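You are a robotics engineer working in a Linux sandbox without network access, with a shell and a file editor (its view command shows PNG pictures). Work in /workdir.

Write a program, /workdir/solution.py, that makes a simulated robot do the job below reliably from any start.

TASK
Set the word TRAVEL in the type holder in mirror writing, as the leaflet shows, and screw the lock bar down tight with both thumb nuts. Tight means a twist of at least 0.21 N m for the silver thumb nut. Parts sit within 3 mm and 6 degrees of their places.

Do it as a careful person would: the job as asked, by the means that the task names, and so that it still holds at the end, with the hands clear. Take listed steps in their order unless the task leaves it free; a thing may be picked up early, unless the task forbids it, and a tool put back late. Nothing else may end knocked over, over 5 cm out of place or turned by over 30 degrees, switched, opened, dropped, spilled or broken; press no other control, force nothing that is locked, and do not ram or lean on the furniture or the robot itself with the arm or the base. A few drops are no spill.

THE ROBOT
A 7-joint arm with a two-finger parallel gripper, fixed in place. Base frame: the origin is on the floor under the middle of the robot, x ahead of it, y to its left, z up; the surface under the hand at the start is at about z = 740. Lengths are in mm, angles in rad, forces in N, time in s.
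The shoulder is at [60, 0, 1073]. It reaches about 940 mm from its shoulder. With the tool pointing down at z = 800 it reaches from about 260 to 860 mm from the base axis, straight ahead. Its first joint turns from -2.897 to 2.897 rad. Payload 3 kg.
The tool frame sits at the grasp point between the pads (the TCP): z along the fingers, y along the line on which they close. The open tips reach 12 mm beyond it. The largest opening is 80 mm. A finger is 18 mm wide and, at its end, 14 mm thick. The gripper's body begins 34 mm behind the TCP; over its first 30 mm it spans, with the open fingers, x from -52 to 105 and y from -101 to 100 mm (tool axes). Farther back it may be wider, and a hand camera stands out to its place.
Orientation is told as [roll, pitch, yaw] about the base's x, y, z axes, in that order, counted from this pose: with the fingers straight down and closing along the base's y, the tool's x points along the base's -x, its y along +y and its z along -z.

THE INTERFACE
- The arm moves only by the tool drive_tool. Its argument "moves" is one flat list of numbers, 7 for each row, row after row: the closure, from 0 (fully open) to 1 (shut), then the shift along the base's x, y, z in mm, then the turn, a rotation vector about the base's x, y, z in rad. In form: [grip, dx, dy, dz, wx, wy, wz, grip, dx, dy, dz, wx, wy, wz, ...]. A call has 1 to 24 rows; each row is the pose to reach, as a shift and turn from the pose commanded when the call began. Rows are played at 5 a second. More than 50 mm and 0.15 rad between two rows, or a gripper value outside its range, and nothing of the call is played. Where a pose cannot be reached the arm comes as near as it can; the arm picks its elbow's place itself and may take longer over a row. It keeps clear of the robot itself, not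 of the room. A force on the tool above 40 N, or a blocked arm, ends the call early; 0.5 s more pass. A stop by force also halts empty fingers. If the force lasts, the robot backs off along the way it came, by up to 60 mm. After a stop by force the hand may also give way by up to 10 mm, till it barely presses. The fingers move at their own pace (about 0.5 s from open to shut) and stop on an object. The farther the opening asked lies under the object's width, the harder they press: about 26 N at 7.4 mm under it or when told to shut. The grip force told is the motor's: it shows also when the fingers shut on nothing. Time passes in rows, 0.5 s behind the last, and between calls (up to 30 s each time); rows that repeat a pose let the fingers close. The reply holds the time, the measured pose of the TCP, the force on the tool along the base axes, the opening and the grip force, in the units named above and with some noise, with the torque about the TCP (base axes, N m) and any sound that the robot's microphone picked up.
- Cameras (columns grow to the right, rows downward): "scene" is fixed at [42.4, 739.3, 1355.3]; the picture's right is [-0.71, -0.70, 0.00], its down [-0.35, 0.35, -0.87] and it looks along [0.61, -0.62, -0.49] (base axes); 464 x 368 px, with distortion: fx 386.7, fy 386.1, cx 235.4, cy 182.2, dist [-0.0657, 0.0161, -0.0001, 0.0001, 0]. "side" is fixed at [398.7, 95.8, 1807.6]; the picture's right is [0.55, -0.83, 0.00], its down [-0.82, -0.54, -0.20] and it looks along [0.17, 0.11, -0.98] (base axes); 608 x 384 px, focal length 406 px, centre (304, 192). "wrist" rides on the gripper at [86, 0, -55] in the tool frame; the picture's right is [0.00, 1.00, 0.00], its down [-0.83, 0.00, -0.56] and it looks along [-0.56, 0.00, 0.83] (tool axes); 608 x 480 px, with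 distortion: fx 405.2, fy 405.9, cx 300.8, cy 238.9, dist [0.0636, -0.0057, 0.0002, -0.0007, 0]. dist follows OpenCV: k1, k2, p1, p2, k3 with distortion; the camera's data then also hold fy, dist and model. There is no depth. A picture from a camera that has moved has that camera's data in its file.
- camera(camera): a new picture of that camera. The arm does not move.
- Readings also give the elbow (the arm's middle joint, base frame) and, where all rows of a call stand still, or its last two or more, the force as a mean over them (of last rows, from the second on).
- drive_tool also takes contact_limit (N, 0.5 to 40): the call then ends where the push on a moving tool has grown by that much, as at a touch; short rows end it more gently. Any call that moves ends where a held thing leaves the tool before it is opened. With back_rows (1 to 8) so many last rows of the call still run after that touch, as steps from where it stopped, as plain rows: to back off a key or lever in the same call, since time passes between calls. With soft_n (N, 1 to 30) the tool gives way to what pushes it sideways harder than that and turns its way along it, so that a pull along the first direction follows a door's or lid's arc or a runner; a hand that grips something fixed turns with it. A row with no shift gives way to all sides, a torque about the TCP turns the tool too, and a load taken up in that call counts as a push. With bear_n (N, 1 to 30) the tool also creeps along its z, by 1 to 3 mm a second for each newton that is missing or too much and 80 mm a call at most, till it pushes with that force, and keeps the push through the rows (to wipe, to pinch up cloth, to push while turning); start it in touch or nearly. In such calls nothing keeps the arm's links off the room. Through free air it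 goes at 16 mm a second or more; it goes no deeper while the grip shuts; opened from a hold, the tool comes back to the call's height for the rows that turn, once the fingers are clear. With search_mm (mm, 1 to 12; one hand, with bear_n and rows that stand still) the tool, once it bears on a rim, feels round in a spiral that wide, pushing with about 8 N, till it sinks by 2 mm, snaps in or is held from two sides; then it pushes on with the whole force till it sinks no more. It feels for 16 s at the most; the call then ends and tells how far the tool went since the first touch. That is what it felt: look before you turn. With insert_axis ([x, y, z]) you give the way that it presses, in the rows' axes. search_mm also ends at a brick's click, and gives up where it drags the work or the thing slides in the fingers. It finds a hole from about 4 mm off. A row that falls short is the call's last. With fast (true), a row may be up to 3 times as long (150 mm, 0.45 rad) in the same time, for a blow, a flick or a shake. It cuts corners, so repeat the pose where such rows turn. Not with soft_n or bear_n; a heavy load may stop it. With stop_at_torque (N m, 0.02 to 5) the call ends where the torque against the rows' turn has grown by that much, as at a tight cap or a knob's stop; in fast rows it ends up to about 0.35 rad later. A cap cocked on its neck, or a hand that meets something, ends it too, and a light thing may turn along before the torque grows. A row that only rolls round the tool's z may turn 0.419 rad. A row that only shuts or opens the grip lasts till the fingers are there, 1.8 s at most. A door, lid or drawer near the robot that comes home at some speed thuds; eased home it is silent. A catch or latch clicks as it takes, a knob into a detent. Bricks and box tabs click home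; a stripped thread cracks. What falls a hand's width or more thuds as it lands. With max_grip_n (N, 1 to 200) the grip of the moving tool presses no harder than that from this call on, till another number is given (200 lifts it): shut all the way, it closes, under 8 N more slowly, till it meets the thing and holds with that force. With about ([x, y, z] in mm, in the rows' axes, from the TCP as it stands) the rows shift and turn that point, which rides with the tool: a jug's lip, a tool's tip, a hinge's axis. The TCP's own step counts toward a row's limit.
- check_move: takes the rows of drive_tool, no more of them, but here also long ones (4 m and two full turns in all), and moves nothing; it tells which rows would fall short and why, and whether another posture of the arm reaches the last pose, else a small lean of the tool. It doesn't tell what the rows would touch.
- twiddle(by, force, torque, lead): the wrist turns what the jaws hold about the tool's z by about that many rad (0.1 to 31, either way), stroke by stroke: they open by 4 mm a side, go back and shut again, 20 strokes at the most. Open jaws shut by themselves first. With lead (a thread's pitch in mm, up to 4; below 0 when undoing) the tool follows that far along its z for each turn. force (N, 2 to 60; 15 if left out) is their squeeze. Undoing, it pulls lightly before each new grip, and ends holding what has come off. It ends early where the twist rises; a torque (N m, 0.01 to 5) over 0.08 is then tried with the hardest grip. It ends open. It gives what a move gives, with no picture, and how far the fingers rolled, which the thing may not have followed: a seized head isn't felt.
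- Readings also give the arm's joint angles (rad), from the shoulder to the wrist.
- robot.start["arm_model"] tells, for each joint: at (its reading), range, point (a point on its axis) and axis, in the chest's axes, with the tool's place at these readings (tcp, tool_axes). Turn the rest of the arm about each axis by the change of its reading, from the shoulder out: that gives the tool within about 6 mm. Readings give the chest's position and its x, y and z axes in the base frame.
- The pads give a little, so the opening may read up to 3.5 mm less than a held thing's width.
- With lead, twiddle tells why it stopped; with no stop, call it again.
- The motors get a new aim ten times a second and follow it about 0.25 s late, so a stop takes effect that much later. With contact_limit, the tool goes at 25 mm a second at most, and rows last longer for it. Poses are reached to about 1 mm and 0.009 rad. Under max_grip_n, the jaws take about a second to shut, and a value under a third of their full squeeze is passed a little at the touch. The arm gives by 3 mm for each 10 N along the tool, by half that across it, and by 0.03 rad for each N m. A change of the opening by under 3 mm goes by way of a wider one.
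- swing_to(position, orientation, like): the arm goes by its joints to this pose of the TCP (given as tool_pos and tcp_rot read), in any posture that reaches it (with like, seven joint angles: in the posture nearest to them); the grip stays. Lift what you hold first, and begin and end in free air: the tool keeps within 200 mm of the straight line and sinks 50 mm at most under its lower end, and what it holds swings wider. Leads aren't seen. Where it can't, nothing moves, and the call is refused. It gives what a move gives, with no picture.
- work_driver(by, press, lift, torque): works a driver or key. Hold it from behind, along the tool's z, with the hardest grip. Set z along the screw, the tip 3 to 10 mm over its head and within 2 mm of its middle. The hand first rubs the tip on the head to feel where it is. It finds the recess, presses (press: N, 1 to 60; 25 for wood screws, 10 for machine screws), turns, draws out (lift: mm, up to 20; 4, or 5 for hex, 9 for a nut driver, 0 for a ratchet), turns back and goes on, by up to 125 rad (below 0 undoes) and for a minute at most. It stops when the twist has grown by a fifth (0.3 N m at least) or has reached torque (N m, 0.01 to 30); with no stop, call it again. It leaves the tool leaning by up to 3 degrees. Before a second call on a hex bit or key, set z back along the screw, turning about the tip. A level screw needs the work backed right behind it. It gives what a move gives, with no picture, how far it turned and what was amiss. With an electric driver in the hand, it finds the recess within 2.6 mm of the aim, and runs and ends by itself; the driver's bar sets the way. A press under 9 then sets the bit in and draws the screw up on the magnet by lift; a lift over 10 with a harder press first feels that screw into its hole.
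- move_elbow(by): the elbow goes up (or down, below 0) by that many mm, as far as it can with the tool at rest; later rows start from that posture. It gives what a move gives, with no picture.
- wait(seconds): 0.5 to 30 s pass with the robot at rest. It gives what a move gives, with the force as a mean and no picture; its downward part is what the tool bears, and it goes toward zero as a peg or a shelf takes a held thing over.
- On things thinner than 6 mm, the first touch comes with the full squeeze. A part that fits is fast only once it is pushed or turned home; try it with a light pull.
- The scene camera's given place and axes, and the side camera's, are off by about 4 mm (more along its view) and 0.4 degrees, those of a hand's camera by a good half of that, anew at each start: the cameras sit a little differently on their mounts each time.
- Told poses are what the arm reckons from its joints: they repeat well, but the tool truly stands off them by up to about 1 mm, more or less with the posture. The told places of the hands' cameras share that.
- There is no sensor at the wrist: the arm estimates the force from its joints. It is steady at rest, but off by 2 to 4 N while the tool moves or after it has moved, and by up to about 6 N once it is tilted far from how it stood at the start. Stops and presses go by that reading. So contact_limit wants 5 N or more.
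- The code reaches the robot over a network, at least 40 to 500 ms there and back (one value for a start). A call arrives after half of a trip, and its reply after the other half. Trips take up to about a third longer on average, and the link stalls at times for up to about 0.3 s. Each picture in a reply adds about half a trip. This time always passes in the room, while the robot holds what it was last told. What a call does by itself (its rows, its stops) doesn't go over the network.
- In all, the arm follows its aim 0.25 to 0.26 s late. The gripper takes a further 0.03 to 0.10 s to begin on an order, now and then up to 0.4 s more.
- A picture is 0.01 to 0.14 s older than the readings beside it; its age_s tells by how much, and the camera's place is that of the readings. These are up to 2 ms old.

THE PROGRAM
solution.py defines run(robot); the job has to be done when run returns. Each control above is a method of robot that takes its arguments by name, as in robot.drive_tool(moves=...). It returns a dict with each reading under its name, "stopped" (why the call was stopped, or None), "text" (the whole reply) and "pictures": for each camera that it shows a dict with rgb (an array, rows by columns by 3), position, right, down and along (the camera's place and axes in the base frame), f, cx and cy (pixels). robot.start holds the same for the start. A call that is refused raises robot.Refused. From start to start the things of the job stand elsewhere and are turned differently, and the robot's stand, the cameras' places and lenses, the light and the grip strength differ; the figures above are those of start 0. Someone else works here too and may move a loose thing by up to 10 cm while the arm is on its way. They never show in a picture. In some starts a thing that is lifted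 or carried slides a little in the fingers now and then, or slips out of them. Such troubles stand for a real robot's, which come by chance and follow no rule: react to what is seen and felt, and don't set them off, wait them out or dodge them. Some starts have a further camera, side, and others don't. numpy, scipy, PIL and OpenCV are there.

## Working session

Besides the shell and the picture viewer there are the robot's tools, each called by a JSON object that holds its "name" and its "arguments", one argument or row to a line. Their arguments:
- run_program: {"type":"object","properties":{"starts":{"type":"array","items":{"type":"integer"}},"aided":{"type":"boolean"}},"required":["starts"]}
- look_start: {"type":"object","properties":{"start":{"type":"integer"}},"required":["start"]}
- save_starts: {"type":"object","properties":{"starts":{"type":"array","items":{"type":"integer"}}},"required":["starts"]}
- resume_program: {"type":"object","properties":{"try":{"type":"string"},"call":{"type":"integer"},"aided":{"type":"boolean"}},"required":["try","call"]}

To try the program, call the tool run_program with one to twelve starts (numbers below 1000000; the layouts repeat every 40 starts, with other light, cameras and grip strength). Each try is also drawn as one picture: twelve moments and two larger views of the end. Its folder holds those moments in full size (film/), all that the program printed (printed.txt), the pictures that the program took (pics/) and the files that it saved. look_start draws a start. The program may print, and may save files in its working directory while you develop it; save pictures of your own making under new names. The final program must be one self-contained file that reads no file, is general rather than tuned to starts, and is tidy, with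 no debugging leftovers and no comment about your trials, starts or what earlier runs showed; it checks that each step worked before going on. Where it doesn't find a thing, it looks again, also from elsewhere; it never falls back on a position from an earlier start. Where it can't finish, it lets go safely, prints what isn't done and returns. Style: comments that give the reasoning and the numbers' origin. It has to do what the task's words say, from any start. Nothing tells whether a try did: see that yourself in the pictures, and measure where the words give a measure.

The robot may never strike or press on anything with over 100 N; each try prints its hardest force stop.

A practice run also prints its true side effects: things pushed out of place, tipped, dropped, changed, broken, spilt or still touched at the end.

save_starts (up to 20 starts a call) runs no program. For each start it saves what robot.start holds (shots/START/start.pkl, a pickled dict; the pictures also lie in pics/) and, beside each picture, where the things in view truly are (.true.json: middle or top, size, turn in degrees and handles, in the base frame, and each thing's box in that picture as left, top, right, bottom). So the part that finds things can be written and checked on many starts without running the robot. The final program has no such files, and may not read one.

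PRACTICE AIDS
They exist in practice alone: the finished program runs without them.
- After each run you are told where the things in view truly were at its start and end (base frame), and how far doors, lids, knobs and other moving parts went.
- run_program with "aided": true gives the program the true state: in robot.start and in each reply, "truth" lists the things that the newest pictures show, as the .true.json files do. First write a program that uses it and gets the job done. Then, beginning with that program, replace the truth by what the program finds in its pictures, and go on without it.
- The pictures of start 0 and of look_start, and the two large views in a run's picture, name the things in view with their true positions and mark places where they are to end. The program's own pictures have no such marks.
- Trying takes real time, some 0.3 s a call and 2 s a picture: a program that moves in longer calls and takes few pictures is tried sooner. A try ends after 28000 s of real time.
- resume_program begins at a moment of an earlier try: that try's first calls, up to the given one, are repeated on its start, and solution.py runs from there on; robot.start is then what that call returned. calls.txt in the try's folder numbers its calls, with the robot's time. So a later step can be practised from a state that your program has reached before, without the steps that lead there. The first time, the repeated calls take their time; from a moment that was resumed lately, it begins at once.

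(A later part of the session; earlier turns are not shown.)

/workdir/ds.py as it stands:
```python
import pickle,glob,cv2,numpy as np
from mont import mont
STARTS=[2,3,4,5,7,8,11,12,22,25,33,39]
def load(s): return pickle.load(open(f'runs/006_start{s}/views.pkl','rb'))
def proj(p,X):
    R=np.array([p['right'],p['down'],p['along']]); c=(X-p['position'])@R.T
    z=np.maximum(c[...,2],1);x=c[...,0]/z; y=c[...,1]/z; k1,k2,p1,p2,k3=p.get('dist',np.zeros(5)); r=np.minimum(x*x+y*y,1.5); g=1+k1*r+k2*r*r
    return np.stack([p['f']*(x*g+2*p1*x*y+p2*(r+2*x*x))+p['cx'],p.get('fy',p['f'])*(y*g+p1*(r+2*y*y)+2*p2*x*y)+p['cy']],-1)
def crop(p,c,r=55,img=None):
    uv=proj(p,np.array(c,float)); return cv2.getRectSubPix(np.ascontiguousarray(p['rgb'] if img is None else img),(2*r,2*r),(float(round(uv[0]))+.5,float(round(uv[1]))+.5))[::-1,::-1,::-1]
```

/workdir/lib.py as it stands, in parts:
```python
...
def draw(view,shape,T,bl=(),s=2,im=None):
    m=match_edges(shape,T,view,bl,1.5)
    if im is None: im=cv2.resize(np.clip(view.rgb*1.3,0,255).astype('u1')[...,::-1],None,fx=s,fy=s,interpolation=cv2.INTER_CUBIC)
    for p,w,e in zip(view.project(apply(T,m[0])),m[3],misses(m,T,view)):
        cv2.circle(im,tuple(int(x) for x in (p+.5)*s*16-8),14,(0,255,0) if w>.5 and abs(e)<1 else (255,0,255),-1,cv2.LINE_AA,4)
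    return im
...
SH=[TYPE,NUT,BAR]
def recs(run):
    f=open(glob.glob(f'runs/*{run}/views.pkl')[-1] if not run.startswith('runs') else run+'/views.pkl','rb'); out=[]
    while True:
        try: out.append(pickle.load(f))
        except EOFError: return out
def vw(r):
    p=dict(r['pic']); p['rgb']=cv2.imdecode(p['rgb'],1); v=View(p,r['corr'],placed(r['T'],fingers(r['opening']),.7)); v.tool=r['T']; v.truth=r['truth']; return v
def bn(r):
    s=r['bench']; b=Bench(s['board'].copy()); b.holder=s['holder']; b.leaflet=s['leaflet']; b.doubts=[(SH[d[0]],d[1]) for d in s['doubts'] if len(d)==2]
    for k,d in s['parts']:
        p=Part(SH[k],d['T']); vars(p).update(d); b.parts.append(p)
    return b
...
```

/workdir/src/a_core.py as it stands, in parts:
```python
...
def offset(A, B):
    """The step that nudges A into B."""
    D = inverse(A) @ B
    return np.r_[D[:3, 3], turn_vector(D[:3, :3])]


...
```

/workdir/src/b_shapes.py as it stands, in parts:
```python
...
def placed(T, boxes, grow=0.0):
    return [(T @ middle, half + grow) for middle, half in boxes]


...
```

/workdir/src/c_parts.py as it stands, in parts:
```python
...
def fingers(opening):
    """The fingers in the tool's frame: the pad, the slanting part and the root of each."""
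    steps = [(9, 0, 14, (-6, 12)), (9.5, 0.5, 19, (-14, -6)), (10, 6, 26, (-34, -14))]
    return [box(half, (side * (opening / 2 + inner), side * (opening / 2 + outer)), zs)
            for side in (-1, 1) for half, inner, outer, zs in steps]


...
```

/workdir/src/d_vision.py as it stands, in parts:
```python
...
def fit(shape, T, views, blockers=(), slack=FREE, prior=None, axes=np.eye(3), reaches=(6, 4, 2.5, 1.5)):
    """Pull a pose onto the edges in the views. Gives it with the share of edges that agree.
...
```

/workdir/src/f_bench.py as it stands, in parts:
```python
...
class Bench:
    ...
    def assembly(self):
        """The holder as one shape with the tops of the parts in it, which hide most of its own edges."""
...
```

```bash
cd /workdir && cat src/h_plan.py src/i_scout.py
```

```text
# ---------------------------------------------------------------- planning

JAW_GAP = 2.0  # the least room between an open pad and the part


class Grasps:
    """Ways to hold a shape: the tool's poses in its frame, widths, costs, and which can put it in place."""

    def __init__(self, rows):
        self.poses, self.widths, self.costs, self.final = map(np.array, zip(*rows))
        frames, self.halves = map(np.array, zip(*[stacked(hand(width + 2 * JAW_GAP)) for width in self.widths]))
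        self.frames = self.poses[:, None] @ frames


def from_above(yaw, pitch, aside, height, roll=0):
    """A grasp that closes along y after a yaw, leans by a pitch, and sits aside toward its lean."""
    return (pose(turn(yaw * DEG * Z)) @
            pose(turn(pitch * DEG * Y) @ turn(roll * DEG * X) @ DOWN, (np.copysign(aside, pitch), 0, height)))


def type_grasps():
    rows = []
    for yaw, pitch in itertools.product(range(0, 360, 90), np.arange(-180, 180, 7.5)):
        # In the holder the neighbours leave room for the fingers only in front and behind.
        if abs(pitch) < 100:
            rows += [(from_above(yaw, pitch, aside, height), 18.0 if yaw % 180 else 16.0, cost,
                      yaw % 180 == 0 and abs(pitch) < 25 and height < 35 and aside < 8)
                     for aside, height, cost in ((0, 31.5, 0), (4, 31.5, 0.8), (7.5, 31.5, 1.5), (10, 31.5, 2),
                                                 (0, 37, 1.5), (5, 37, 3), (10, 36, 4))]
        if abs(pitch) > 55:
            rows += [(from_above(yaw, pitch, aside, 9), 20.0, 1 + aside / 7, False) for aside in (0, 7)]
    # For a type that is hemmed in: from face to foot, or askew across the stem's corners.
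    ends = [pose(turn(way * 90 * DEG * X), (0, 0, TYPE_HEIGHT / 2)) for way in (-1, 1)]
    rows += [(end @ from_above(0, pitch, 0, 0) @ pose(None, (0, 0, -6)), TYPE_HEIGHT, 4, False)
             for end in ends for pitch in range(0, 360, 15)]
    rows += [(from_above(yaw, pitch, 0, 33), 16 * abs(np.cos(yaw * DEG)) + 18 * abs(np.sin(yaw * DEG)), 8, False)
             for yaw in np.arange(0, 360, 22.5) if yaw % 90 for pitch in range(-30, 31, 15)]
    return Grasps(rows)


def nut_grasps():
    return Grasps([(from_above(yaw, pitch, aside, 9 + rise * np.sign(90 - abs(pitch))), 27.0, cost,
                    abs(pitch) < 1 and cost == 0)
                   for yaw in range(0, 360, 30) for pitch in np.arange(-180, 180, 7.5)
                   for aside, rise, cost in ((0, 5.5, 0), (0, 9, 1.5), (6, 8, 3))])


def bar_grasps():
    """The fingertips stay near the bar's underside, since the holder is wider than the bar."""
    return Grasps([(pose(None, (along, 0, 0)) @ from_above(yaw, pitch, 0, 10.5 + rise + abs(pitch) / 8, roll),
                    34.0, (along / 25) ** 2 + (roll / 3) ** 2 + abs(pitch) / 10 + rise, True)
                   for yaw in (0, 180) for pitch in range(-20, 21, 10) for roll in range(-6, 7, 3)
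                   for along in range(-45, 46, 15) for rise in (0, 3)])


GRASPS = {TYPE: type_grasps(), NUT: nut_grasps(), BAR: bar_grasps()}

# The ways in which a part can rest, each followed by tilts from which it settles that way when let go.
# Near the bench the hand can lean only 33 degrees one way and 48 the other, which is short of a quarter turn.
ATTITUDES = {TYPE: [[0 * X, 11 * X, -11 * X, 11 * Y, -11 * Y], [95 * X, 110 * X], [-95 * X, -110 * X],
                    [93 * Y, 110 * Y], [-93 * Y, -110 * Y]],
             NUT: [[0 * X, 11 * X, 20 * X], [90 * X, 101 * X], [180 * X]],
             BAR: [[0 * X]]}


class Planner:
    """Chooses grasps, spots to regrip on, viewpoints and routes, all clear of the modelled things."""

    def __init__(self, arm, bench):
        self.arm, self.bench = arm, bench
        self.failures = []  # tool poses at which a grip went wrong

    def grasp_costs(self, part, T):
        grasps = GRASPS[part.shape]
        tools = T @ grasps.poses
        costs = self.arm.strain(tools)
        able = np.isfinite(costs)
        around = placed(inverse(T), self.bench.floor() + self.bench.obstacles(part))
        gaps = clearances(grasps.frames[able], grasps.halves[able], around, 8.0)
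        costs[able] += np.where(gaps > 0.5, (2.5 / np.maximum(gaps, 0.5)) ** 2, np.inf)
        for failed in self.failures:
            costs += 3 * ((norm(tools[:, :3, 3] - failed[:3, 3]) < 15)
                          & (abs(tools - failed)[:, :3, :3].max((1, 2)) < 0.2))
        return costs

    def free_spots(self, part):
        """A few level spots on the board or just before it, as far from other things as may be."""
        board, obstacles = self.bench.board, self.bench.obstacles(part)
        xs = np.arange(-300, 301, 20)
        spots = apply(board, np.r_[grid(xs, np.arange(-110, 51, 20), 0),
                                   grid(xs, (-180, -200), -BOARD_THICKNESS)].reshape(-1, 3))
        # The hand can lean farthest at about 570 mm from the shoulder.
        merit = (np.minimum(distance_to(obstacles, spots + 10 * Z), 110)
                 - 0.25 * abs(norm((spots - self.arm.shoulder)[:, :2]) - 570) - 0.02 * norm(spots - part.middle))
        chosen = []
        for _ in range(3):
            chosen.append(spots[merit.argmax()])
            merit[norm(spots - chosen[-1]) < 90] = -np.inf
        return chosen

    def rests(self, part):
        """Poses in which the part could be let go, and for each the index of the one that it settles in."""
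        shape, obstacles = part.shape, self.bench.obstacles(part)
        groups = [[self.bench.board @ BAR_HOME @ twin] for twin in BAR.twins if shape is BAR]
        for spot, tilts, yaw in itertools.product(self.free_spots(part), ATTITUDES[shape], range(0, 360, 30)):
            turns = [turn(yaw * DEG * Z) @ turn(vector * DEG) for vector in tilts]
            groups.append([pose(axes, spot - axes @ shape.middle - ((shape.skin - shape.middle) @ axes[2]).min() * Z)
                           for axes in turns])
        poses, settled = [], []
        for group in groups:
            if room(shifted(group[0], 9 * Z), shape.boxes, obstacles) > 8:
                poses, settled = poses + group, settled + [len(poses)] * len(group)
        if not poses:
            raise Trouble(f"there is no spot to set {part} down")
        return np.array(poses), settled

    def next_move(self, part, goals):
        """The grasp to take now, where to put the part with it, and whether that is one of the goals.

        It is the first step of the cheapest chain of grasps and rests; None if there is no chain.
        """
        grasps, regrip = GRASPS[part.shape], 3.0
        here = self.grasp_costs(part, part.T) + grasps.costs
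        if part.name is None:  # an unread type has no goal yet; it is stood up to be read
            goals = [T for T in self.rests(part)[0] if tilt(T) < 20 * DEG]
        at_goals = np.array([self.grasp_costs(part, shifted(T, 4 * bool(part.name) * Z)) for T in goals])
        at_goals[:, ~grasps.final & bool(part.name)] = np.inf
        direct = here + at_goals
        totals, places = direct, list(goals)
        if direct.min() > here.min() + regrip + 1:
            rests, settled = self.rests(part)
            # A part never comes to rest quite as foreseen, so awkward grasps count for more there.
            table = 1.5 * np.array([self.grasp_costs(part, T) for T in rests])
            onward = at_goals.min(0)
            for _ in range(4):
                putting = table + (table + grasps.costs + onward).min(1, keepdims=True)[settled] + regrip
                onward = np.r_[at_goals, putting].min(0)
            totals, places = np.r_[direct, here + putting], places + list(rests)
        place, k = np.unravel_index(totals.argmin(), totals.shape)
        return (k, places[place], bool(part.name) and place < len(goals)) if np.isfinite(totals.min()) else None

    def can_put(self, hold, T):
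        """Whether the hand has the reach and the room to let go of a held part at a pose."""
        tool = shifted(T @ inverse(hold), 6 * Z)
        around = self.bench.floor() + self.bench.things() + self.bench.sheet()
        return np.isfinite(self.arm.strain(tool)) and room(tool, hand(self.arm.opening + 3), around)[0] > 0

    def rest_for(self, part, hold):
        """Where a part that is already in the fingers is most easily set down."""
        rests, _ = self.rests(part)
        tools = rests @ inverse(hold)
        costs = self.arm.strain(tools) + abs(self.arm.posture(tools)[2] - self.arm.posture(self.arm.T)[2])
        costs += 6 * (1 - rests[:, 2, 2])  # upright if it can be
        raised = [shifted(T, 4 * Z) for T in tools]
        costs[room(raised, hand(self.arm.opening + 8), self.bench.floor() + self.bench.obstacles()) < 1] = np.inf
        if not np.isfinite(costs).any():
            raise Trouble(f"there is no spot to set {part} down")
        return rests[costs.argmin()]

    def opening(self, T, width, but):
        """The widest opening round a part that does not bring the fingers close to something else."""
        obstacles = self.bench.floor() + self.bench.obstacles(but)
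        openings = width + 2 * np.array([7, 5, 3.5, JAW_GAP])
        gaps = np.array([room(T, hand(opening), obstacles, 3.0)[0] for opening in openings])
        return openings[np.argmax(gaps > gaps[-1] - 0.1)]

    def viewpoint(self, mount, spot, distance, sight, part=None):
        """A tool pose from which the camera sees a spot, looking as nearly along sight as it can."""
        poses, costs = [], []
        for yaw, pitch, roll in itertools.product(range(0, 360, 15), range(-30, 31, 10), (-15, 0, 15)):
            axes = from_above(yaw, pitch, 0, 0, roll)[:3, :3]
            for farther in (1, 1.25, 1.6):
                poses.append(pose(axes, spot - axes @ apply(mount, farther * distance * Z)))
                costs.append(8 * norm(axes @ mount[:3, 2] - sight) + 6 * farther + abs(roll) / 30)
        poses = np.array(poses)
        costs = costs + self.arm.strain(poses)
        costs[room(poses, hand(WIDE_OPEN), self.bench.floor() + self.bench.obstacles()) < 12] = np.inf
        best = np.argsort(costs)[:150]
        if part is not None:
            points, blockers = apply(part.T, part.shape.skin), self.bench.things(part) + self.bench.sheet()
            costs[best] += [15 * hidden(blockers, points, apply(T, mount[:3, 3])).mean() for T in poses[best]]
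        if not np.isfinite(costs[best].min()):
            raise Trouble("the camera cannot be brought to look there")
        return poses[best[costs[best].argmin()]]

    def route(self, goal, boxes):
        """Rows to a goal: up, across and down, higher or nearer to the robot where that is needed."""
        start, board = self.arm.T, self.bench.board
        obstacles = self.bench.floor() + self.bench.obstacles()
        wanted = min(10.0, room([start, goal], boxes, obstacles).min() - 0.5)
        corners = skin(boxes, np.inf)
        # On the way across, all of the hand passes over the tallest parts, wherever they have been moved.
        across = norm((goal - start)[:2, 3]) > 15 or apart(start, goal)[1] > 10 * DEG
        rises = [max(0.0, board[2, 3] + STUD_TOP + 12 - apply(T, corners)[:, 2].min()) * across for T in (start, goal)]
        for lift, pull in sorted(itertools.product((0, 25, 60, 120, 200), (0, 40, 90, 160)), key=sum):
            first, last = (shifted(T, (rise + lift) * Z) for T, rise in zip((start, goal), rises))
            inward = [shifted(T, pull * unit((self.arm.shoulder - T[:3, 3]) * (1, 1, 0))) for T in (first, last)]
            stations = [start, first, *inward, last, goal]
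            rows = [T for A, B in zip(stations, stations[1:]) if not np.allclose(A, B) for T in self.arm.line(A, B)]
            rows = np.array(rows + [goal])
            span, bend, _ = self.arm.posture(np.r_[[start], rows])
            if (span.max() < max(712, span[0] + 1, span[-1] + 1) and bend.min() > min(0.05, bend[0] - 0.02)
                    and room(rows, boxes, obstacles).min() >= wanted):
                return list(rows)
        raise Trouble("there is no clear way for the hand")


# ---------------------------------------------------------------- looking round

def sight(bearing, slant=34 * DEG):
    """A line of sight by its compass bearing and its slant from the vertical."""
    return turn(bearing * Z) @ (np.sin(slant), 0, -np.cos(slant))


class Scout:
    """Takes the hand camera about and keeps the model of the bench up to date."""

    def __init__(self, robot):
        self.robot, self.arm = robot, Arm(robot)
        self.mount = inverse(self.arm.T) @ told_pose(robot.start["pictures"]["wrist"])
        self.correction = np.eye(4)
        self.bench = self.planner = None
        self.held = self.hold = None  # the part in the fingers, and its pose in the tool's frame

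    def picture(self):
        self.arm.rest()  # the arm creeps on a little after a move
        picture = self.robot.camera(camera="wrist")["pictures"]["wrist"]
        return View(picture, self.correction, placed(self.arm.T, fingers(self.arm.opening) + self.load(), 0.7))

    def load(self):
        return placed(self.hold, self.held.shape.boxes) if self.held else []

    def travel(self, T):
        stopped = self.arm.drive(self.planner.route(T, hand(self.arm.opening) + self.load()))
        distance, angle = apart(self.arm.T, T)
        if stopped or distance > 5 or angle > 3 * DEG:
            raise Trouble(f"the hand did not get there ({stopped or 'out of reach'})")

    def bearing(self, spot):
        return np.arctan2(*(spot - self.arm.shoulder)[1::-1])

    def look(self, spot, distance, direction=None, part=None):
        direction = sight(self.bearing(spot)) if direction is None else direction
        self.travel(self.planner.viewpoint(self.mount, spot, distance, direction, part))
        if self.arm.closure > 0 and not self.held:
            self.arm.open_to(WIDE_OPEN)
        return self.picture()

    def find_bench(self):
        """Find the board from afar, then the holder, and calibrate the hand camera on the holder."""
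        level = BENCH_Z + BOARD_THICKNESS
        views = [View(picture) for picture in self.robot.start["pictures"].values()]
        board, start = find_board(views, level), self.arm.T
        for bearing in (0, -35, 35, 70, -70):
            if board is None:
                # The hand stays at its starting height, well above anything on the bench.
                axes = turn(bearing * DEG * Z)
                self.arm.move(pose(axes @ DOWN, np.r_[(self.arm.shoulder + 400 * axes[:, 0])[:2], start[2, 3]]))
                views += [self.picture(), View(self.robot.camera(camera="scene")["pictures"]["scene"])]
                board = find_board(views, level)
        if board is None:
            raise Trouble("the green board was not found")
        self.bench = Bench(board)
        self.planner = Planner(self.arm, self.bench)

        for _ in range(3):
            views = [self.seek_holder(board @ pose(None, (0, -30, 0)))]
            holders = [self.bench.holder]
            for bearing, slant in ((-80, 34), (0, 8), (0, 40), (90, 34), (45, 20), (-45, 20), (130, 34)):
                direction = sight(heading(holders[0]) + (90 + bearing) * DEG, slant * DEG)
                view = self.look(apply(holders[0], HOLDER_TOP * Z), 185, direction)
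                seen = find_holder(view, holders[0], 20)
                if seen is not None:
                    views, holders = views + [view], holders + [seen]
                if len(views) == 5:
                    self.correction, self.bench.holder = calibrate(views, holders)
                    board[2, 3] = self.bench.holder[2, 3]
                    return
        raise Missing("the type holder could not be measured")

    def seek_holder(self, near):
        """Look for the holder round a pose. Gives the view that shows it."""
        for x in (0, -120, 120, -220, 220):
            guess = near @ pose(None, x * X)
            view = self.look(apply(guess, HOLDER_TOP * Z), 290)
            holder = find_holder(view, guess, 110, self.bench.assembly())
            if holder is not None:
                self.bench.move_holder(holder)
                return view
        raise Missing("the type holder was not found")

    def survey(self, rows=(-135, 60), columns=(-285, -95, 95, 285), askew=0.0):
        """Go over the board and the bench round it; each picture covers about 350 by 280 mm."""
        bench = self.bench
        spots = [apply(bench.board, (x, y, 10)) for k, y in enumerate(rows) for x in columns[::(-1) ** k]]
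        views = [self.look(spot, 265, sight(self.bearing(spot) + askew)) for spot in spots]
        if bench.leaflet is None:
            board = find_board(views, bench.board[2, 3])
            bench.board = bench.board if board is None else board
            bench.leaflet = find_leaflet(views, bench.board)
        bench.update(views)

    def inspect(self, spot, part=None, askew=0.0):
        """Two close looks from different sides, which also give the pose of a part that is not level."""
        bearing, slant = self.bearing(spot) + askew, 34 * DEG
        if part is not None and part.shape is TYPE and 65 * DEG < tilt(part.T) < 135 * DEG:
            bearing, slant = np.arctan2(-part.T[1, 2], -part.T[0, 2]), 55 * DEG
        self.bench.update([self.look(spot, 165, sight(bearing + side * DEG, lean), part)
                           for side, lean in ((-50, 34 * DEG), (20, slant))])

    def locate(self, name):
        """The part of that name. Unread types and odd spots are looked at first, then the whole bench again."""
        bench, shape = self.bench, {"bar": BAR, "nut": NUT}.get(name, TYPE)
        sweeps = [{}, dict(rows=(-260, -90, 80), columns=(-420, -210, 0, 210, 420), askew=0.6), dict(askew=-0.9), None]
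        for askew, sweep in zip((0, 0.7, -0.7, 1.5), sweeps):
            visited = []
            while True:
                named = [part for part in bench.parts if part.name == name and part.place is None]
                if named:
                    return max(named, key=lambda part: part.sharpness)
                unsure = sorted([part for part in bench.of(shape) if not part.read], key=lambda part: part.sharpness)
                leads = [(part.middle, part) for part in unsure if not part.name]
                leads += [(spot, None) for other, spot in bench.doubts if other is shape]
                leads += [(part.middle, part) for part in unsure]
                leads = [lead for lead in leads if all(norm(lead[0] - spot) > 15 for spot in visited)]
                if not leads or len(visited) > 15:
                    break
                visited.append(leads[0][0])
                self.inspect(*leads[0], askew)
            # The spares stand upright, so a fallen type whose face cannot be seen belongs to the word.
            fallen = [part for part in unsure if not part.name and tilt(part.T) > 20 * DEG]
            if fallen:
                return fallen[0]
            if sweep is not None:
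                self.survey(**sweep)
        raise Missing(f"{name} was not found")

    def confirm(self, parts):
        """Whether the parts are seen in their places, from here or else from elsewhere. The others are forgotten."""
        bench = self.bench
        for side in (None, 0, -50, 50):
            spot = np.mean([part.middle for part in parts], 0)
            if side is None:
                view = self.picture()
            else:
                view = self.look(spot, 190, sight(heading(bench.holder) + (90 + side) * DEG))
            if bench.follow_holder(view):
                parts = [part for part in parts if not bench.in_place(part, view)]
            elif side == 0:
                self.seek_holder(bench.holder)
            if not parts:
                return True
        for part in parts:
            bench.forget(part)
        return False
```

```bash
cd /workdir && cat src/j_job.py src/k_job.py src/t_dev.py lib.py ed.py lg.sh sm.sh pv.py
```

```text
# ---------------------------------------------------------------- handling

# The height in the holder at which each part's underside meets its guides.
ENTRY = {TYPE: HOLDER_TOP, BAR: STUD_TOP, NUT: STUD_TOP}

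# The pads ride over a nut's corners at a twist of 15 mm times the grip force: 7.2 mm from the
# width of a flat, the rest from friction. So the grip works as a slipping clutch, which gives
# 0.3 N m at 20 N and, capped at 35 N to spare the thread, 0.5 N m at the most.
SLIP_LEVER, NUT_GRIP, TIGHT = 0.015, 35, 0.21


class Handler(Scout):
    """Grips, carries, inserts and screws."""

    def pick(self, part, k):
        """Grip a part and lift it. Gives False if a last look shows that the plan no longer fits."""
        arm, bench, grasps = self.arm, self.bench, GRASPS[part.shape]
        planned, name, width = part.T, part.name, grasps.widths[k]
        self.travel(shifted(planned @ grasps.poses[k], 50 * Z))
        bench.update([self.picture()])
        if part not in bench.parts or part.name != name:
            return False
        part.T = part.twin_nearest(planned)
        distance, angle = apart(planned, part.T)
        if distance > 5 or angle > 8 * DEG or not np.isfinite(self.planner.grasp_costs(part, part.T)[k]):
            return False

        target = part.T @ grasps.poses[k]
        arm.open_to(self.planner.opening(target, width, part))
        arm.move(shifted(target, 30 * Z), 10, contact_limit=10)
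        stopped = arm.ease(shifted(target, 10 * Z), contact_limit=7) or arm.ease(target, 3, contact_limit=7)
        if not stopped:
            arm.open_to(0)
        if stopped or not width - 6 < arm.opening < width + 3:
            self.planner.failures.append(target)
            raise Trouble(f"the grip on {part} failed")
        bench.parts.remove(part)
        self.held, self.hold = part, inverse(arm.T) @ part.T
        if arm.move(shifted(arm.T, 25 * Z), 8):
            raise Trouble(f"{part} was not lifted")
        return True

    def check_hold(self):
        """Measure how the part sits in the fingers. Gives the view, and whether the part was made out."""
        arm, part = self.arm, self.held
        view = self.picture()
        if arm.opening < 3:
            raise Trouble(f"{part} slipped out of the fingers")
        T, agreement = find_held(part.shape, arm.T @ self.hold, view, arm.T, arm.opening, self.bench.blockers(arm.T[:3, 3]))
        log("hold", drift(part.shape, arm.T @ self.hold, T, arm.T[:3, :3]), round(agreement, 2), "opening", arm.opening)
        made_out = agreement > 0.4
        if made_out:
            self.hold = inverse(arm.T) @ T
        view.fingers = placed(arm.T, fingers(arm.opening) + self.load(), 2.0 if made_out else 15.0)
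        return view, made_out

    def release(self):
        arm, part = self.arm, self.held
        part.T = arm.T @ self.hold
        arm.open_to(min(arm.opening + 9, self.planner.opening(arm.T, arm.opening + 1.5, None)))
        self.bench.parts.append(part)
        self.held = None
        arm.move(shifted(arm.T, 50 * Z), 10)

    def set_down(self, rest):
        """Put the held part on a free spot; another is chosen if something has come to stand there."""
        arm, part = self.arm, self.held
        for _ in range(3):
            self.travel(shifted(rest @ inverse(self.hold), 45 * Z))
            self.bench.update([self.check_hold()[0]])
            if self.planner.can_put(self.hold, rest) and room(rest, part.shape.boxes, self.bench.things()) > 3:
                break
            rest = self.planner.rest_for(part, self.hold)
        else:
            raise Trouble(f"there is no spot to set {part} down")
        target = rest @ inverse(self.hold)
        if not arm.move(shifted(target, 5 * Z), 10, contact_limit=8):
            arm.ease(shifted(target, -0.5 * Z), 1, contact_limit=5)
        self.release()
        part.T, part.closeness = rest, 0.0

    def insert(self, place):
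        """Lower the held part to a place in the holder's frame, feeling for the way in where it catches."""
        arm, bench, part = self.arm, self.bench, self.held
        entry, clear = ENTRY[part.shape] - place[2, 3], STUD_TOP + 10 - place[2, 3]

        def at(height, aside=0.0):
            return bench.holder @ shifted(place, (0, aside, height)) @ inverse(self.hold)

        def height():
            return arm.T[2, 3] - at(0)[2, 3]

        for search in (3, 3, 5):
            # The bar would hide the whole holder, so it is held to one side for the picture.
            self.travel(at(clear, -45.0 * (part.shape is BAR)))
            view, made_out = self.check_hold()
            if not made_out or not self.planner.can_put(self.hold, bench.holder @ place):
                raise Trouble(f"{part} sits badly in the fingers")
            if not bench.follow_holder(view):
                self.seek_holder(bench.holder)
                continue
            arm.move(at(clear - 4), 10)
            arm.ease(at(entry + 5), contact_limit=6)
            arm.ease(at(entry + 2), 2, contact_limit=6)
            log(" off", offset(at(entry + 2), arm.T))
            arm.ease(at(-1), 1.2, contact_limit=5)
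            log(" down", offset(at(0), arm.T))
            if height() > 4:
                arm.drive([arm.T] * 5, bear_n=8, search_mm=search, insert_axis=[0, 0, -1])
                log(" search", offset(at(0), arm.T))
                if 2 < height() < entry - 2:
                    arm.move(shifted(arm.T, -height() * Z), 1.2, contact_limit=6)
                    log(" on", offset(at(0), arm.T))
            if height() < entry - 5:
                return self.release()
            arm.move(shifted(arm.T, (clear - height()) * Z), 5)
        raise Trouble(f"{part} does not go in")

    def screw(self, nut):
        """Run a nut down its stud till the pads slip over it. Gives the twist reached, 0 if they never do."""
        arm = self.arm
        # The end type stands 30 mm from the stud and taller than the nut, so the fingers stay within
        # 30 degrees of crosswise. With their tips 3.5 mm over the bar, the pads span the nut's whole travel.
        stud = self.bench.holder @ pose(None, nut.place[:3, 3] * X)
        strokes = [np.array([stud @ from_above(yaw + end, 0, 0, NUT_SEAT + 15.5) for end in (30, -30)])
                   for yaw in (0, 180)]
        start = min(strokes, key=lambda ends: arm.strain(ends).sum() + apart(arm.T, ends[0])[1] / 10)[0]
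        self.travel(shifted(start, 30 * Z))
        arm.open_to(35)
        if arm.ease(start, 3, contact_limit=7):
            raise Trouble("the fingers do not pass the nut")
        twists = []
        # The nut needs six or seven turns. Slipping tightens it a little more the second and third time.
        for _ in range(60):
            arm.open_to(0, max_grip_n=NUT_GRIP)
            widths, grips = [arm.opening], []
            for _ in range(3):
                arm.drive([pose(turn(-10 * k * DEG * Z) @ arm.T[:3, :3], arm.T[:3, 3] - 0.08 * k * Z) for k in (1, 2)])
                widths, grips = widths + [arm.opening], grips + [arm.grip]
            log("  stroke", widths, grips[-1], offset(start, arm.T)[:3].round(1))
            arm.open_to(34, max_grip_n=200)
            if not 22 < min(widths) < 30:
                raise Trouble("the nut is not between the fingers")
            if (widths - np.minimum.accumulate(widths)).max() > 0.55:
                twists.append(SLIP_LEVER * np.median(grips))
            else:
                twists = twists[:-1]
            if len(twists) == 3:
                break
            arm.ease(start)
        arm.move(shifted(arm.T, 50 * Z), 10)
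        return min(twists) if len(twists) == 3 else 0.0

    def get_clear(self):
        """Get the hand empty and off the bench. Gives the spot that it was over."""
        arm = self.arm
        arm.rest()
        if self.held and arm.opening < 3:
            self.held = None
        if not self.held and arm.grip > 3:
            arm.open_to(arm.opening + 6, max_grip_n=200)
        below = np.r_[arm.T[:2, 3], self.bench.board[2, 3]]
        arm.move(shifted(arm.T, max(0.0, below[2] + 100 - arm.T[2, 3]) * Z), 10)
        if self.held:
            self.set_down(self.planner.rest_for(self.held, self.hold))
        return below


# ---------------------------------------------------------------- the job

class Job(Handler):
    def __init__(self, robot):
        super().__init__(robot)
        self.tight = []  # the nuts that have been tightened

    def advance(self, name, place):
        """Take a part one step nearer to its place. Gives the part once it is seen to be there."""
        bench = self.bench
        part = self.locate(name)
        if not part.read or part.closeness < 2 and (tilt(part.T) > 3 * DEG or not part.closeness):
            self.inspect(part.middle, part)
            if part not in bench.parts or part.name not in (name, None):
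                return None
        distance, angle = apart(bench.holder @ place, part.twin_nearest(bench.holder @ place))
        if distance > 2 or angle > (16 if part.shape is NUT else 5) * DEG:
            move = self.planner.next_move(part, [bench.holder @ place @ twin for twin in part.shape.twins])
            if move is None:
                part.closeness = 0.0
                raise Trouble(f"there is no way to grip {part}")
            k, goal, final = move
            if not self.pick(part, k):
                return None
            if not final:
                return self.set_down(goal)
            self.insert(inverse(bench.holder) @ goal)
        bench.put(part, place)
        if not self.confirm([part]):
            raise Trouble(f"{part} does not sit in its place")
        return part

    def persist(self, step, tries):
        """Repeat a step till it gives something. After a mishap, get clear and look at the spot first."""
        mishap = None
        for _ in range(tries):
            try:
                if mishap:
                    spot = self.get_clear()
                    self.bench.update([self.look(spot, 240, sight(self.bearing(spot) + side * DEG))
                                       for side in (-40, 20)])
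                    mishap = None
                result = step()
                if result:
                    return result
            except Missing:
                raise
            except (Trouble, self.robot.Refused) as trouble:
                log("mishap:", trouble)
                mishap = trouble
        raise Trouble(mishap or "the part was never where it had been seen")

    def bring(self, name, place):
        return self.persist(lambda: self.advance(name, place), 16)

    def tighten(self, nut):
        twist = self.screw(nut)
        if twist < TIGHT:
            raise Trouble(f"the nut took a twist of only {twist:.2f} N m")
        self.bench.put(nut, pose(None, (nut.place[0, 3], 0, NUT_SEAT)))
        return twist

    def work(self):
        self.find_bench()
        self.survey()
        bench = self.bench
        # The whole word is read once more before the bar covers it.
        for _ in range(3):
            for letter, pocket in zip(WORD, POCKETS):
                if letter not in [part.name for part in bench.assembled]:
                    self.bring(letter, pocket)
            if self.confirm(bench.assembled):
                break
        else:
            raise Trouble("the types do not stay in their pockets")
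        self.bring("bar", pose(None, HOLDER_TOP * Z))
        for x in (STUD_X, -STUD_X):
            nut = self.bring("nut", pose(None, (x, 0, THREAD_START)))
            twist = self.persist(lambda: self.tighten(nut), 3)
            if not self.confirm([nut]):
                raise Trouble("a nut turns no further, but is not down on the bar")
            self.tight.append(nut)
            print(f"The nut is down on the bar, with a twist of about {twist:.2f} N m.")
        if not self.confirm(bench.assembled):
            raise Trouble("the last look does not show every part in its place")

    def undone(self):
        names = [part.name for part in self.bench.assembled] if self.bench else []
        tight = sum(nut in self.bench.parts for nut in self.tight)
        return ([f"type {letter}" for letter in WORD if letter not in names]
                + ["the lock bar"] * ("bar" not in names) + [f"{2 - tight} of the thumb nuts"] * (tight < 2))


def run(robot):
    job = Job(robot)
    try:
        job.work()
        print(f"{WORD} is set, and both thumb nuts hold the lock bar down tight.")
    except (Trouble, robot.Refused) as trouble:
        print(f"Stopped, since {trouble}. Not done: {', '.join(job.undone())}.")
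        if job.bench is not None:
            try:
                job.get_clear()
            except (Trouble, robot.Refused):
                job.arm.put_down()


import pickle, time, traceback, zlib
np.set_printoptions(precision=3, suppress=True, linewidth=200)
_L = {}
def log(*a):
    print(*a, file=_L['f'], flush=True)
def _desc(p): return f"{p.name}@{p.middle.round(1)} t{tilt(p.T)/DEG:.0f} y{heading(p.T)/DEG:.0f} s{p.sharpness:.1f}"
class _Robot:
    def __init__(s, r): s._r = r; s.start = r.start; s.Refused = r.Refused; s.n = 0
    def __getattr__(s, name):
        def call(**kw):
            s.n += 1
            d = getattr(s._r, name)(**kw)
            k = {a: b for a, b in kw.items() if a != 'moves'}
            if name == 'twiddle' or 'bear_n' in kw or d['stopped']:
                log(f'  #{s.n}', name, k, '|', d['stopped'], '|', ' ; '.join(l for l in d['text'].split('\n') if not l.startswith(('chest', 'elbow', 'joint', 'tcp_rot', 'stopped'))))
            if 'joint angles' in d: print(s.n, name, k, d['time'], d['tool_pos'], d['tcp_rot'], d['ft_force'], d['torque'], d['gripper_width'], d['grasp_force'], d['joint angles'], d['elbow'], file=_L['c'], flush=True)
            if name == 'camera': _L['pic'] = d
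            return d
        return call
def _wrap(cls, name, after=None, before=None):
    f = getattr(cls, name)
    def g(self, *a, **k):
        if before: before(self, *a, **k)
        t = time.process_time()
        try: r = f(self, *a, **k)
        except Trouble as e:
            if not getattr(e, 'logged', 0): log('TROUBLE in', name, e); e.logged = 1
            raise
        if after: after(self, r, time.process_time() - t, *a, **k)
        return r
    setattr(cls, name, g)
def _pic(self, v, t):
    v.n = _L['n']; _L['n'] += 1
    p = dict(_L['pic']['pictures']['wrist']); p['rgb'] = cv2.imencode('.png', np.asarray(p['rgb']))[1]
    b = self.bench
    st = b and dict(board=b.board, holder=b.holder, leaflet=b.leaflet, doubts=[([TYPE, NUT, BAR].index(s), d) for s, d in b.doubts], parts=[([TYPE, NUT, BAR].index(q.shape), {k: x for k, x in vars(q).items() if k not in ('shape', 'views')}) for q in b.parts])
    pickle.dump(dict(pic=p, T=self.arm.T, opening=self.arm.opening, corr=self.correction, truth=_L['pic'].get('truth'), bench=st, held=self.held and ([TYPE, NUT, BAR].index(self.held.shape), self.held.name, self.hold)), _L['v']); _L['v'].flush()
    log(f' pic {v.n} #{self.robot.n}')
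_wrap(Scout, 'picture', _pic)
def _upd0(self, *a, **k): _L['was'] = {id(p): (p, _desc(p)) for p in self.parts}
def _upd(self, r, t, views, *a, **k):
    was = _L['was']
    log(f' update {[v.n for v in views]} {t:.1f}s', [('' if id(p) in was else '+') + _desc(p) for p in self.parts if was.get(id(p), (0, 0))[1] != _desc(p)], ['-' + d for p, d in was.values() if p not in self.parts], 'doubts', [('TNB'[[TYPE, NUT, BAR].index(s)], *d.round().astype(int).tolist()) for s, d in self.doubts])
_wrap(Bench, 'update', _upd, _upd0)
def _nm(self, r, t, part, *a):
    if r is None: log('plan NONE', _desc(part)); return
    G = GRASPS[part.shape].poses[r[0]]; T = part.T @ G
    log(f'plan {t:.1f}s', _desc(part), 'k', r[0], 'final' if r[2] else f'REST {r[1][:3, 3].round()} t{tilt(r[1])/DEG:.0f}', 'at', G[:3, 3], 'lean %.0f->%.0f' % (180 - tilt(T) / DEG, 180 - tilt(r[1] @ G) / DEG), 'cost %.1f' % self.grasp_costs(part, part.T)[r[0]], np.array(self.arm.posture(T)))
_wrap(Planner, 'next_move', _nm)
for _n in ('survey', 'inspect'): _wrap(Scout, _n, None, lambda self, *a, _n=_n, **k: log(_n))
for _n in ('travel', 'look', 'locate'): _wrap(Scout, _n)
_wrap(Scout, 'find_bench', lambda self, r, t: log('corr', offset(np.eye(4), self.correction), 'holder', self.bench.holder[:3, 3], heading(self.bench.holder) / DEG))
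_wrap(Job, 'bring', None, lambda self, name, *a: log('==== bring', name))
_run = run
def run(robot):
    _L.update(f=open('log.txt', 'w'), c=open('moves.txt', 'w'), v=open('views.pkl', 'wb'), n=0)
    try: _run(_Robot(robot))
    except Exception:
        log(traceback.format_exc()); print(traceback.format_exc()[-400:])
    log('END cpu', time.process_time())
import glob
for f in sorted(glob.glob('src/[a-m]_*.py')): exec(compile(open(f).read(),f,'exec'))
from ds import *
import time,json,sys
np.set_printoptions(precision=2,suppress=True,linewidth=170)
def truepose(t): return pose(turn(Z*t['yaw']*DEG),[*t['centre'][:2],t['foot_top_z'][0]])
def mk(v,corr=np.eye(4)):
    d=v[2]; T=pose(Rotation.from_euler('xyz',d['tcp_rot']).as_matrix()@DOWN,d['tool_pos'])
    w=View(v[1],corr,fingers=placed(T,fingers(d['gripper_width']),1.5)); w.tool=T; w.truth=v[3]; w.tag=v[0]; return w
def draw(view,shape,T,bl=(),s=2,im=None):
    m=match_edges(shape,T,view,bl,1.5)
    if im is None: im=cv2.resize(np.clip(view.rgb*1.3,0,255).astype('u1')[...,::-1],None,fx=s,fy=s,interpolation=cv2.INTER_CUBIC)
    for p,w,e in zip(view.project(apply(T,m[0])),m[3],misses(m,T,view)):
        cv2.circle(im,tuple(int(x) for x in (p+.5)*s*16-8),14,(0,255,0) if w>.5 and abs(e)<1 else (255,0,255),-1,cv2.LINE_AA,4)
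    return im
def compare(bench,truth):
    out=[];used=set()
    for t in truth:
        sh=TYPE if 'letter' in t['name'] else NUT if 'nut' in t['name'] else BAR if 'lock bar' in t['name'] else None
        if sh is None: continue
        nm=t['name'][13].upper() if sh is TYPE else t['name'][-3:]
        c=[p for p in bench.of(sh) if norm(p.middle-t['centre'])<15]
        if not c: out.append(f'MISSING {nm}({t["tilt"]})'); continue
        p=min(c,key=lambda p:norm(p.middle-t['centre'])); used.add(p); e=norm(p.middle-t['centre']); dt=tilt(p.T)/DEG-t['tilt']
        per={TYPE:360,NUT:30,BAR:180}[sh]; dy=(heading(p.T)/DEG-t['yaw']+per/2)%per-per/2 if t['tilt']<3 and p.name else 0
        if e>2.2 or abs(dt)>4 or abs(dy)>4 or p.name!=nm: out.append(f'{nm}({t["tilt"]})->{p.name} e{e:.1f} t{dt:.0f} y{dy:.0f}')
    out+=[f'EXTRA {p.name} {p.middle.round()}' for p in bench.parts if p not in used]
    return out+[f'doubt{SH.index(s)} {d.round()}' for s,d in bench.doubts]
def log(*a): print(*a)
SH=[TYPE,NUT,BAR]
def recs(run):
    f=open(glob.glob(f'runs/*{run}/views.pkl')[-1] if not run.startswith('runs') else run+'/views.pkl','rb'); out=[]
    while True:
        try: out.append(pickle.load(f))
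        except EOFError: return out
def vw(r):
    p=dict(r['pic']); p['rgb']=cv2.imdecode(p['rgb'],1); v=View(p,r['corr'],placed(r['T'],fingers(r['opening']),.7)); v.tool=r['T']; v.truth=r['truth']; return v
def bn(r):
    s=r['bench']; b=Bench(s['board'].copy()); b.holder=s['holder']; b.leaflet=s['leaflet']; b.doubts=[(SH[d[0]],d[1]) for d in s['doubts'] if len(d)==2]
    for k,d in s['parts']:
        p=Part(SH[k],d['T']); vars(p).update(d); b.parts.append(p)
    return b
def around(v,im,c,r,s=2):
    uv=(v.project(np.array(c,float))+.5)*s; return cv2.getRectSubPix(im,(2*r,2*r),(float(round(uv[0]))+.5,float(round(uv[1]))+.5))[::-1,::-1]

class FakeRobot:
    def __init__(s,n=1): s.start=pickle.load(open(f'shots/{n}/start.pkl','rb'))
def pl(r,n=1):
    a=Arm(FakeRobot(n)); a.T=r['T']; a.opening=r['opening']; b=bn(r); return a,b,Planner(a,b)
def sub(f,a,b):
    f='/workdir/src/'+[x for x in __import__('os').listdir('/workdir/src') if x.startswith(f)][0]
    s=open(f).read(); assert s.count(a)==1,(f,a,s.count(a)); open(f,'w').write(s.replace(a,b))
#!/bin/bash
# compact log
f=$(ls -d /workdir/runs/*$1 | tail -1)/log.txt
grep -v '^ pic' $f | sed -e 's/the force on the tool changed by as much as was asked; the commanded pose now lies on the row.s line, as far along as the tool got/TOUCH/' -e 's/; the commanded pose is now the measured one//' -e 's/array//g' -e 's/  */ /g' | cut -c1-${2:-330}
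#!/bin/bash
# very compact summary of runs matching $1
for d in $(ls -d /workdir/runs/$1*); do echo "## $(basename $d) pics $(grep -c '^ pic' $d/log.txt) insp $(grep -c '^inspect' $d/log.txt) surv $(grep -c '^survey' $d/log.txt) rests $(grep -c 'REST' $d/log.txt) search $(grep -c '^ search' $d/log.txt) strokes $(grep -c stroke $d/log.txt) $(grep END $d/log.txt | cut -c5-13)"
awk '/==== bring/{b=$3} /mishap|TROUBLE in bring|Error/{print "   " b ": " $0}' $d/log.txt | cut -c1-150 | uniq -c | head -${2:-8}; done
from lib import *
R=recs(sys.argv[1]); ids=[int(a) for a in sys.argv[2:]]
mont([cv2.imdecode(R[i]['pic']['rgb'],1)[::-1,::-1,::-1] for i in ids],'v/a.png',min(3,len(ids)) if len(ids)!=4 else 2,0.8)
```

```bash
cd /workdir && cat > q.py <<'E'
from lib import *
R=recs('017_start1'); print(len(R))
ims=[]
for i in (80,82):
    r=R[i]; v=vw(r); b=bn(r)
    print(i,[ (p.name,p.place is not None) for p in b.parts], r['held'] and r['held'][1])
    if r['held']:
        v.fingers=placed(r['T'],fingers(r['opening'])+placed(r['held'][2],SH[r['held'][0]].boxes),2.0)
    S=b.assembly()
    others=[x for part in b.parts if part.place is None for x in placed(part.T, part.shape.boxes, 0.7)]
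    T,a=fit(S,b.holder,[v],others,np.array([2, 2, 0.3, 0.0005, 0.0005, 0.02]),reaches=(9, 6, 4, 2.5, 1.5))
    print(offset(b.holder,T),a)
    ims.append(draw(v,S,T,others)[::-1,::-1])
cv2.imwrite('v/a.png',np.vstack([im[100:860] for im in ims]))
E
python3 q.py
```

```text
88
80 [('bar', False), ('F', False), ('K', False), ('nut', False), ('T', True), ('R', True), ('A', True), ('V', True), ('nut', False), ('E', True), ('L', True)] None
[-0.6   0.36 -0.05  0.   -0.   -0.  ] 0.821109516954155
82 [('F', False), ('K', False), ('nut', False), ('T', True), ('R', True), ('A', True), ('V', True), ('nut', False), ('E', True), ('L', True)] bar
[ 0.1   0.26 -0.46 -0.   -0.   -0.01] 0.5812541049731661
```

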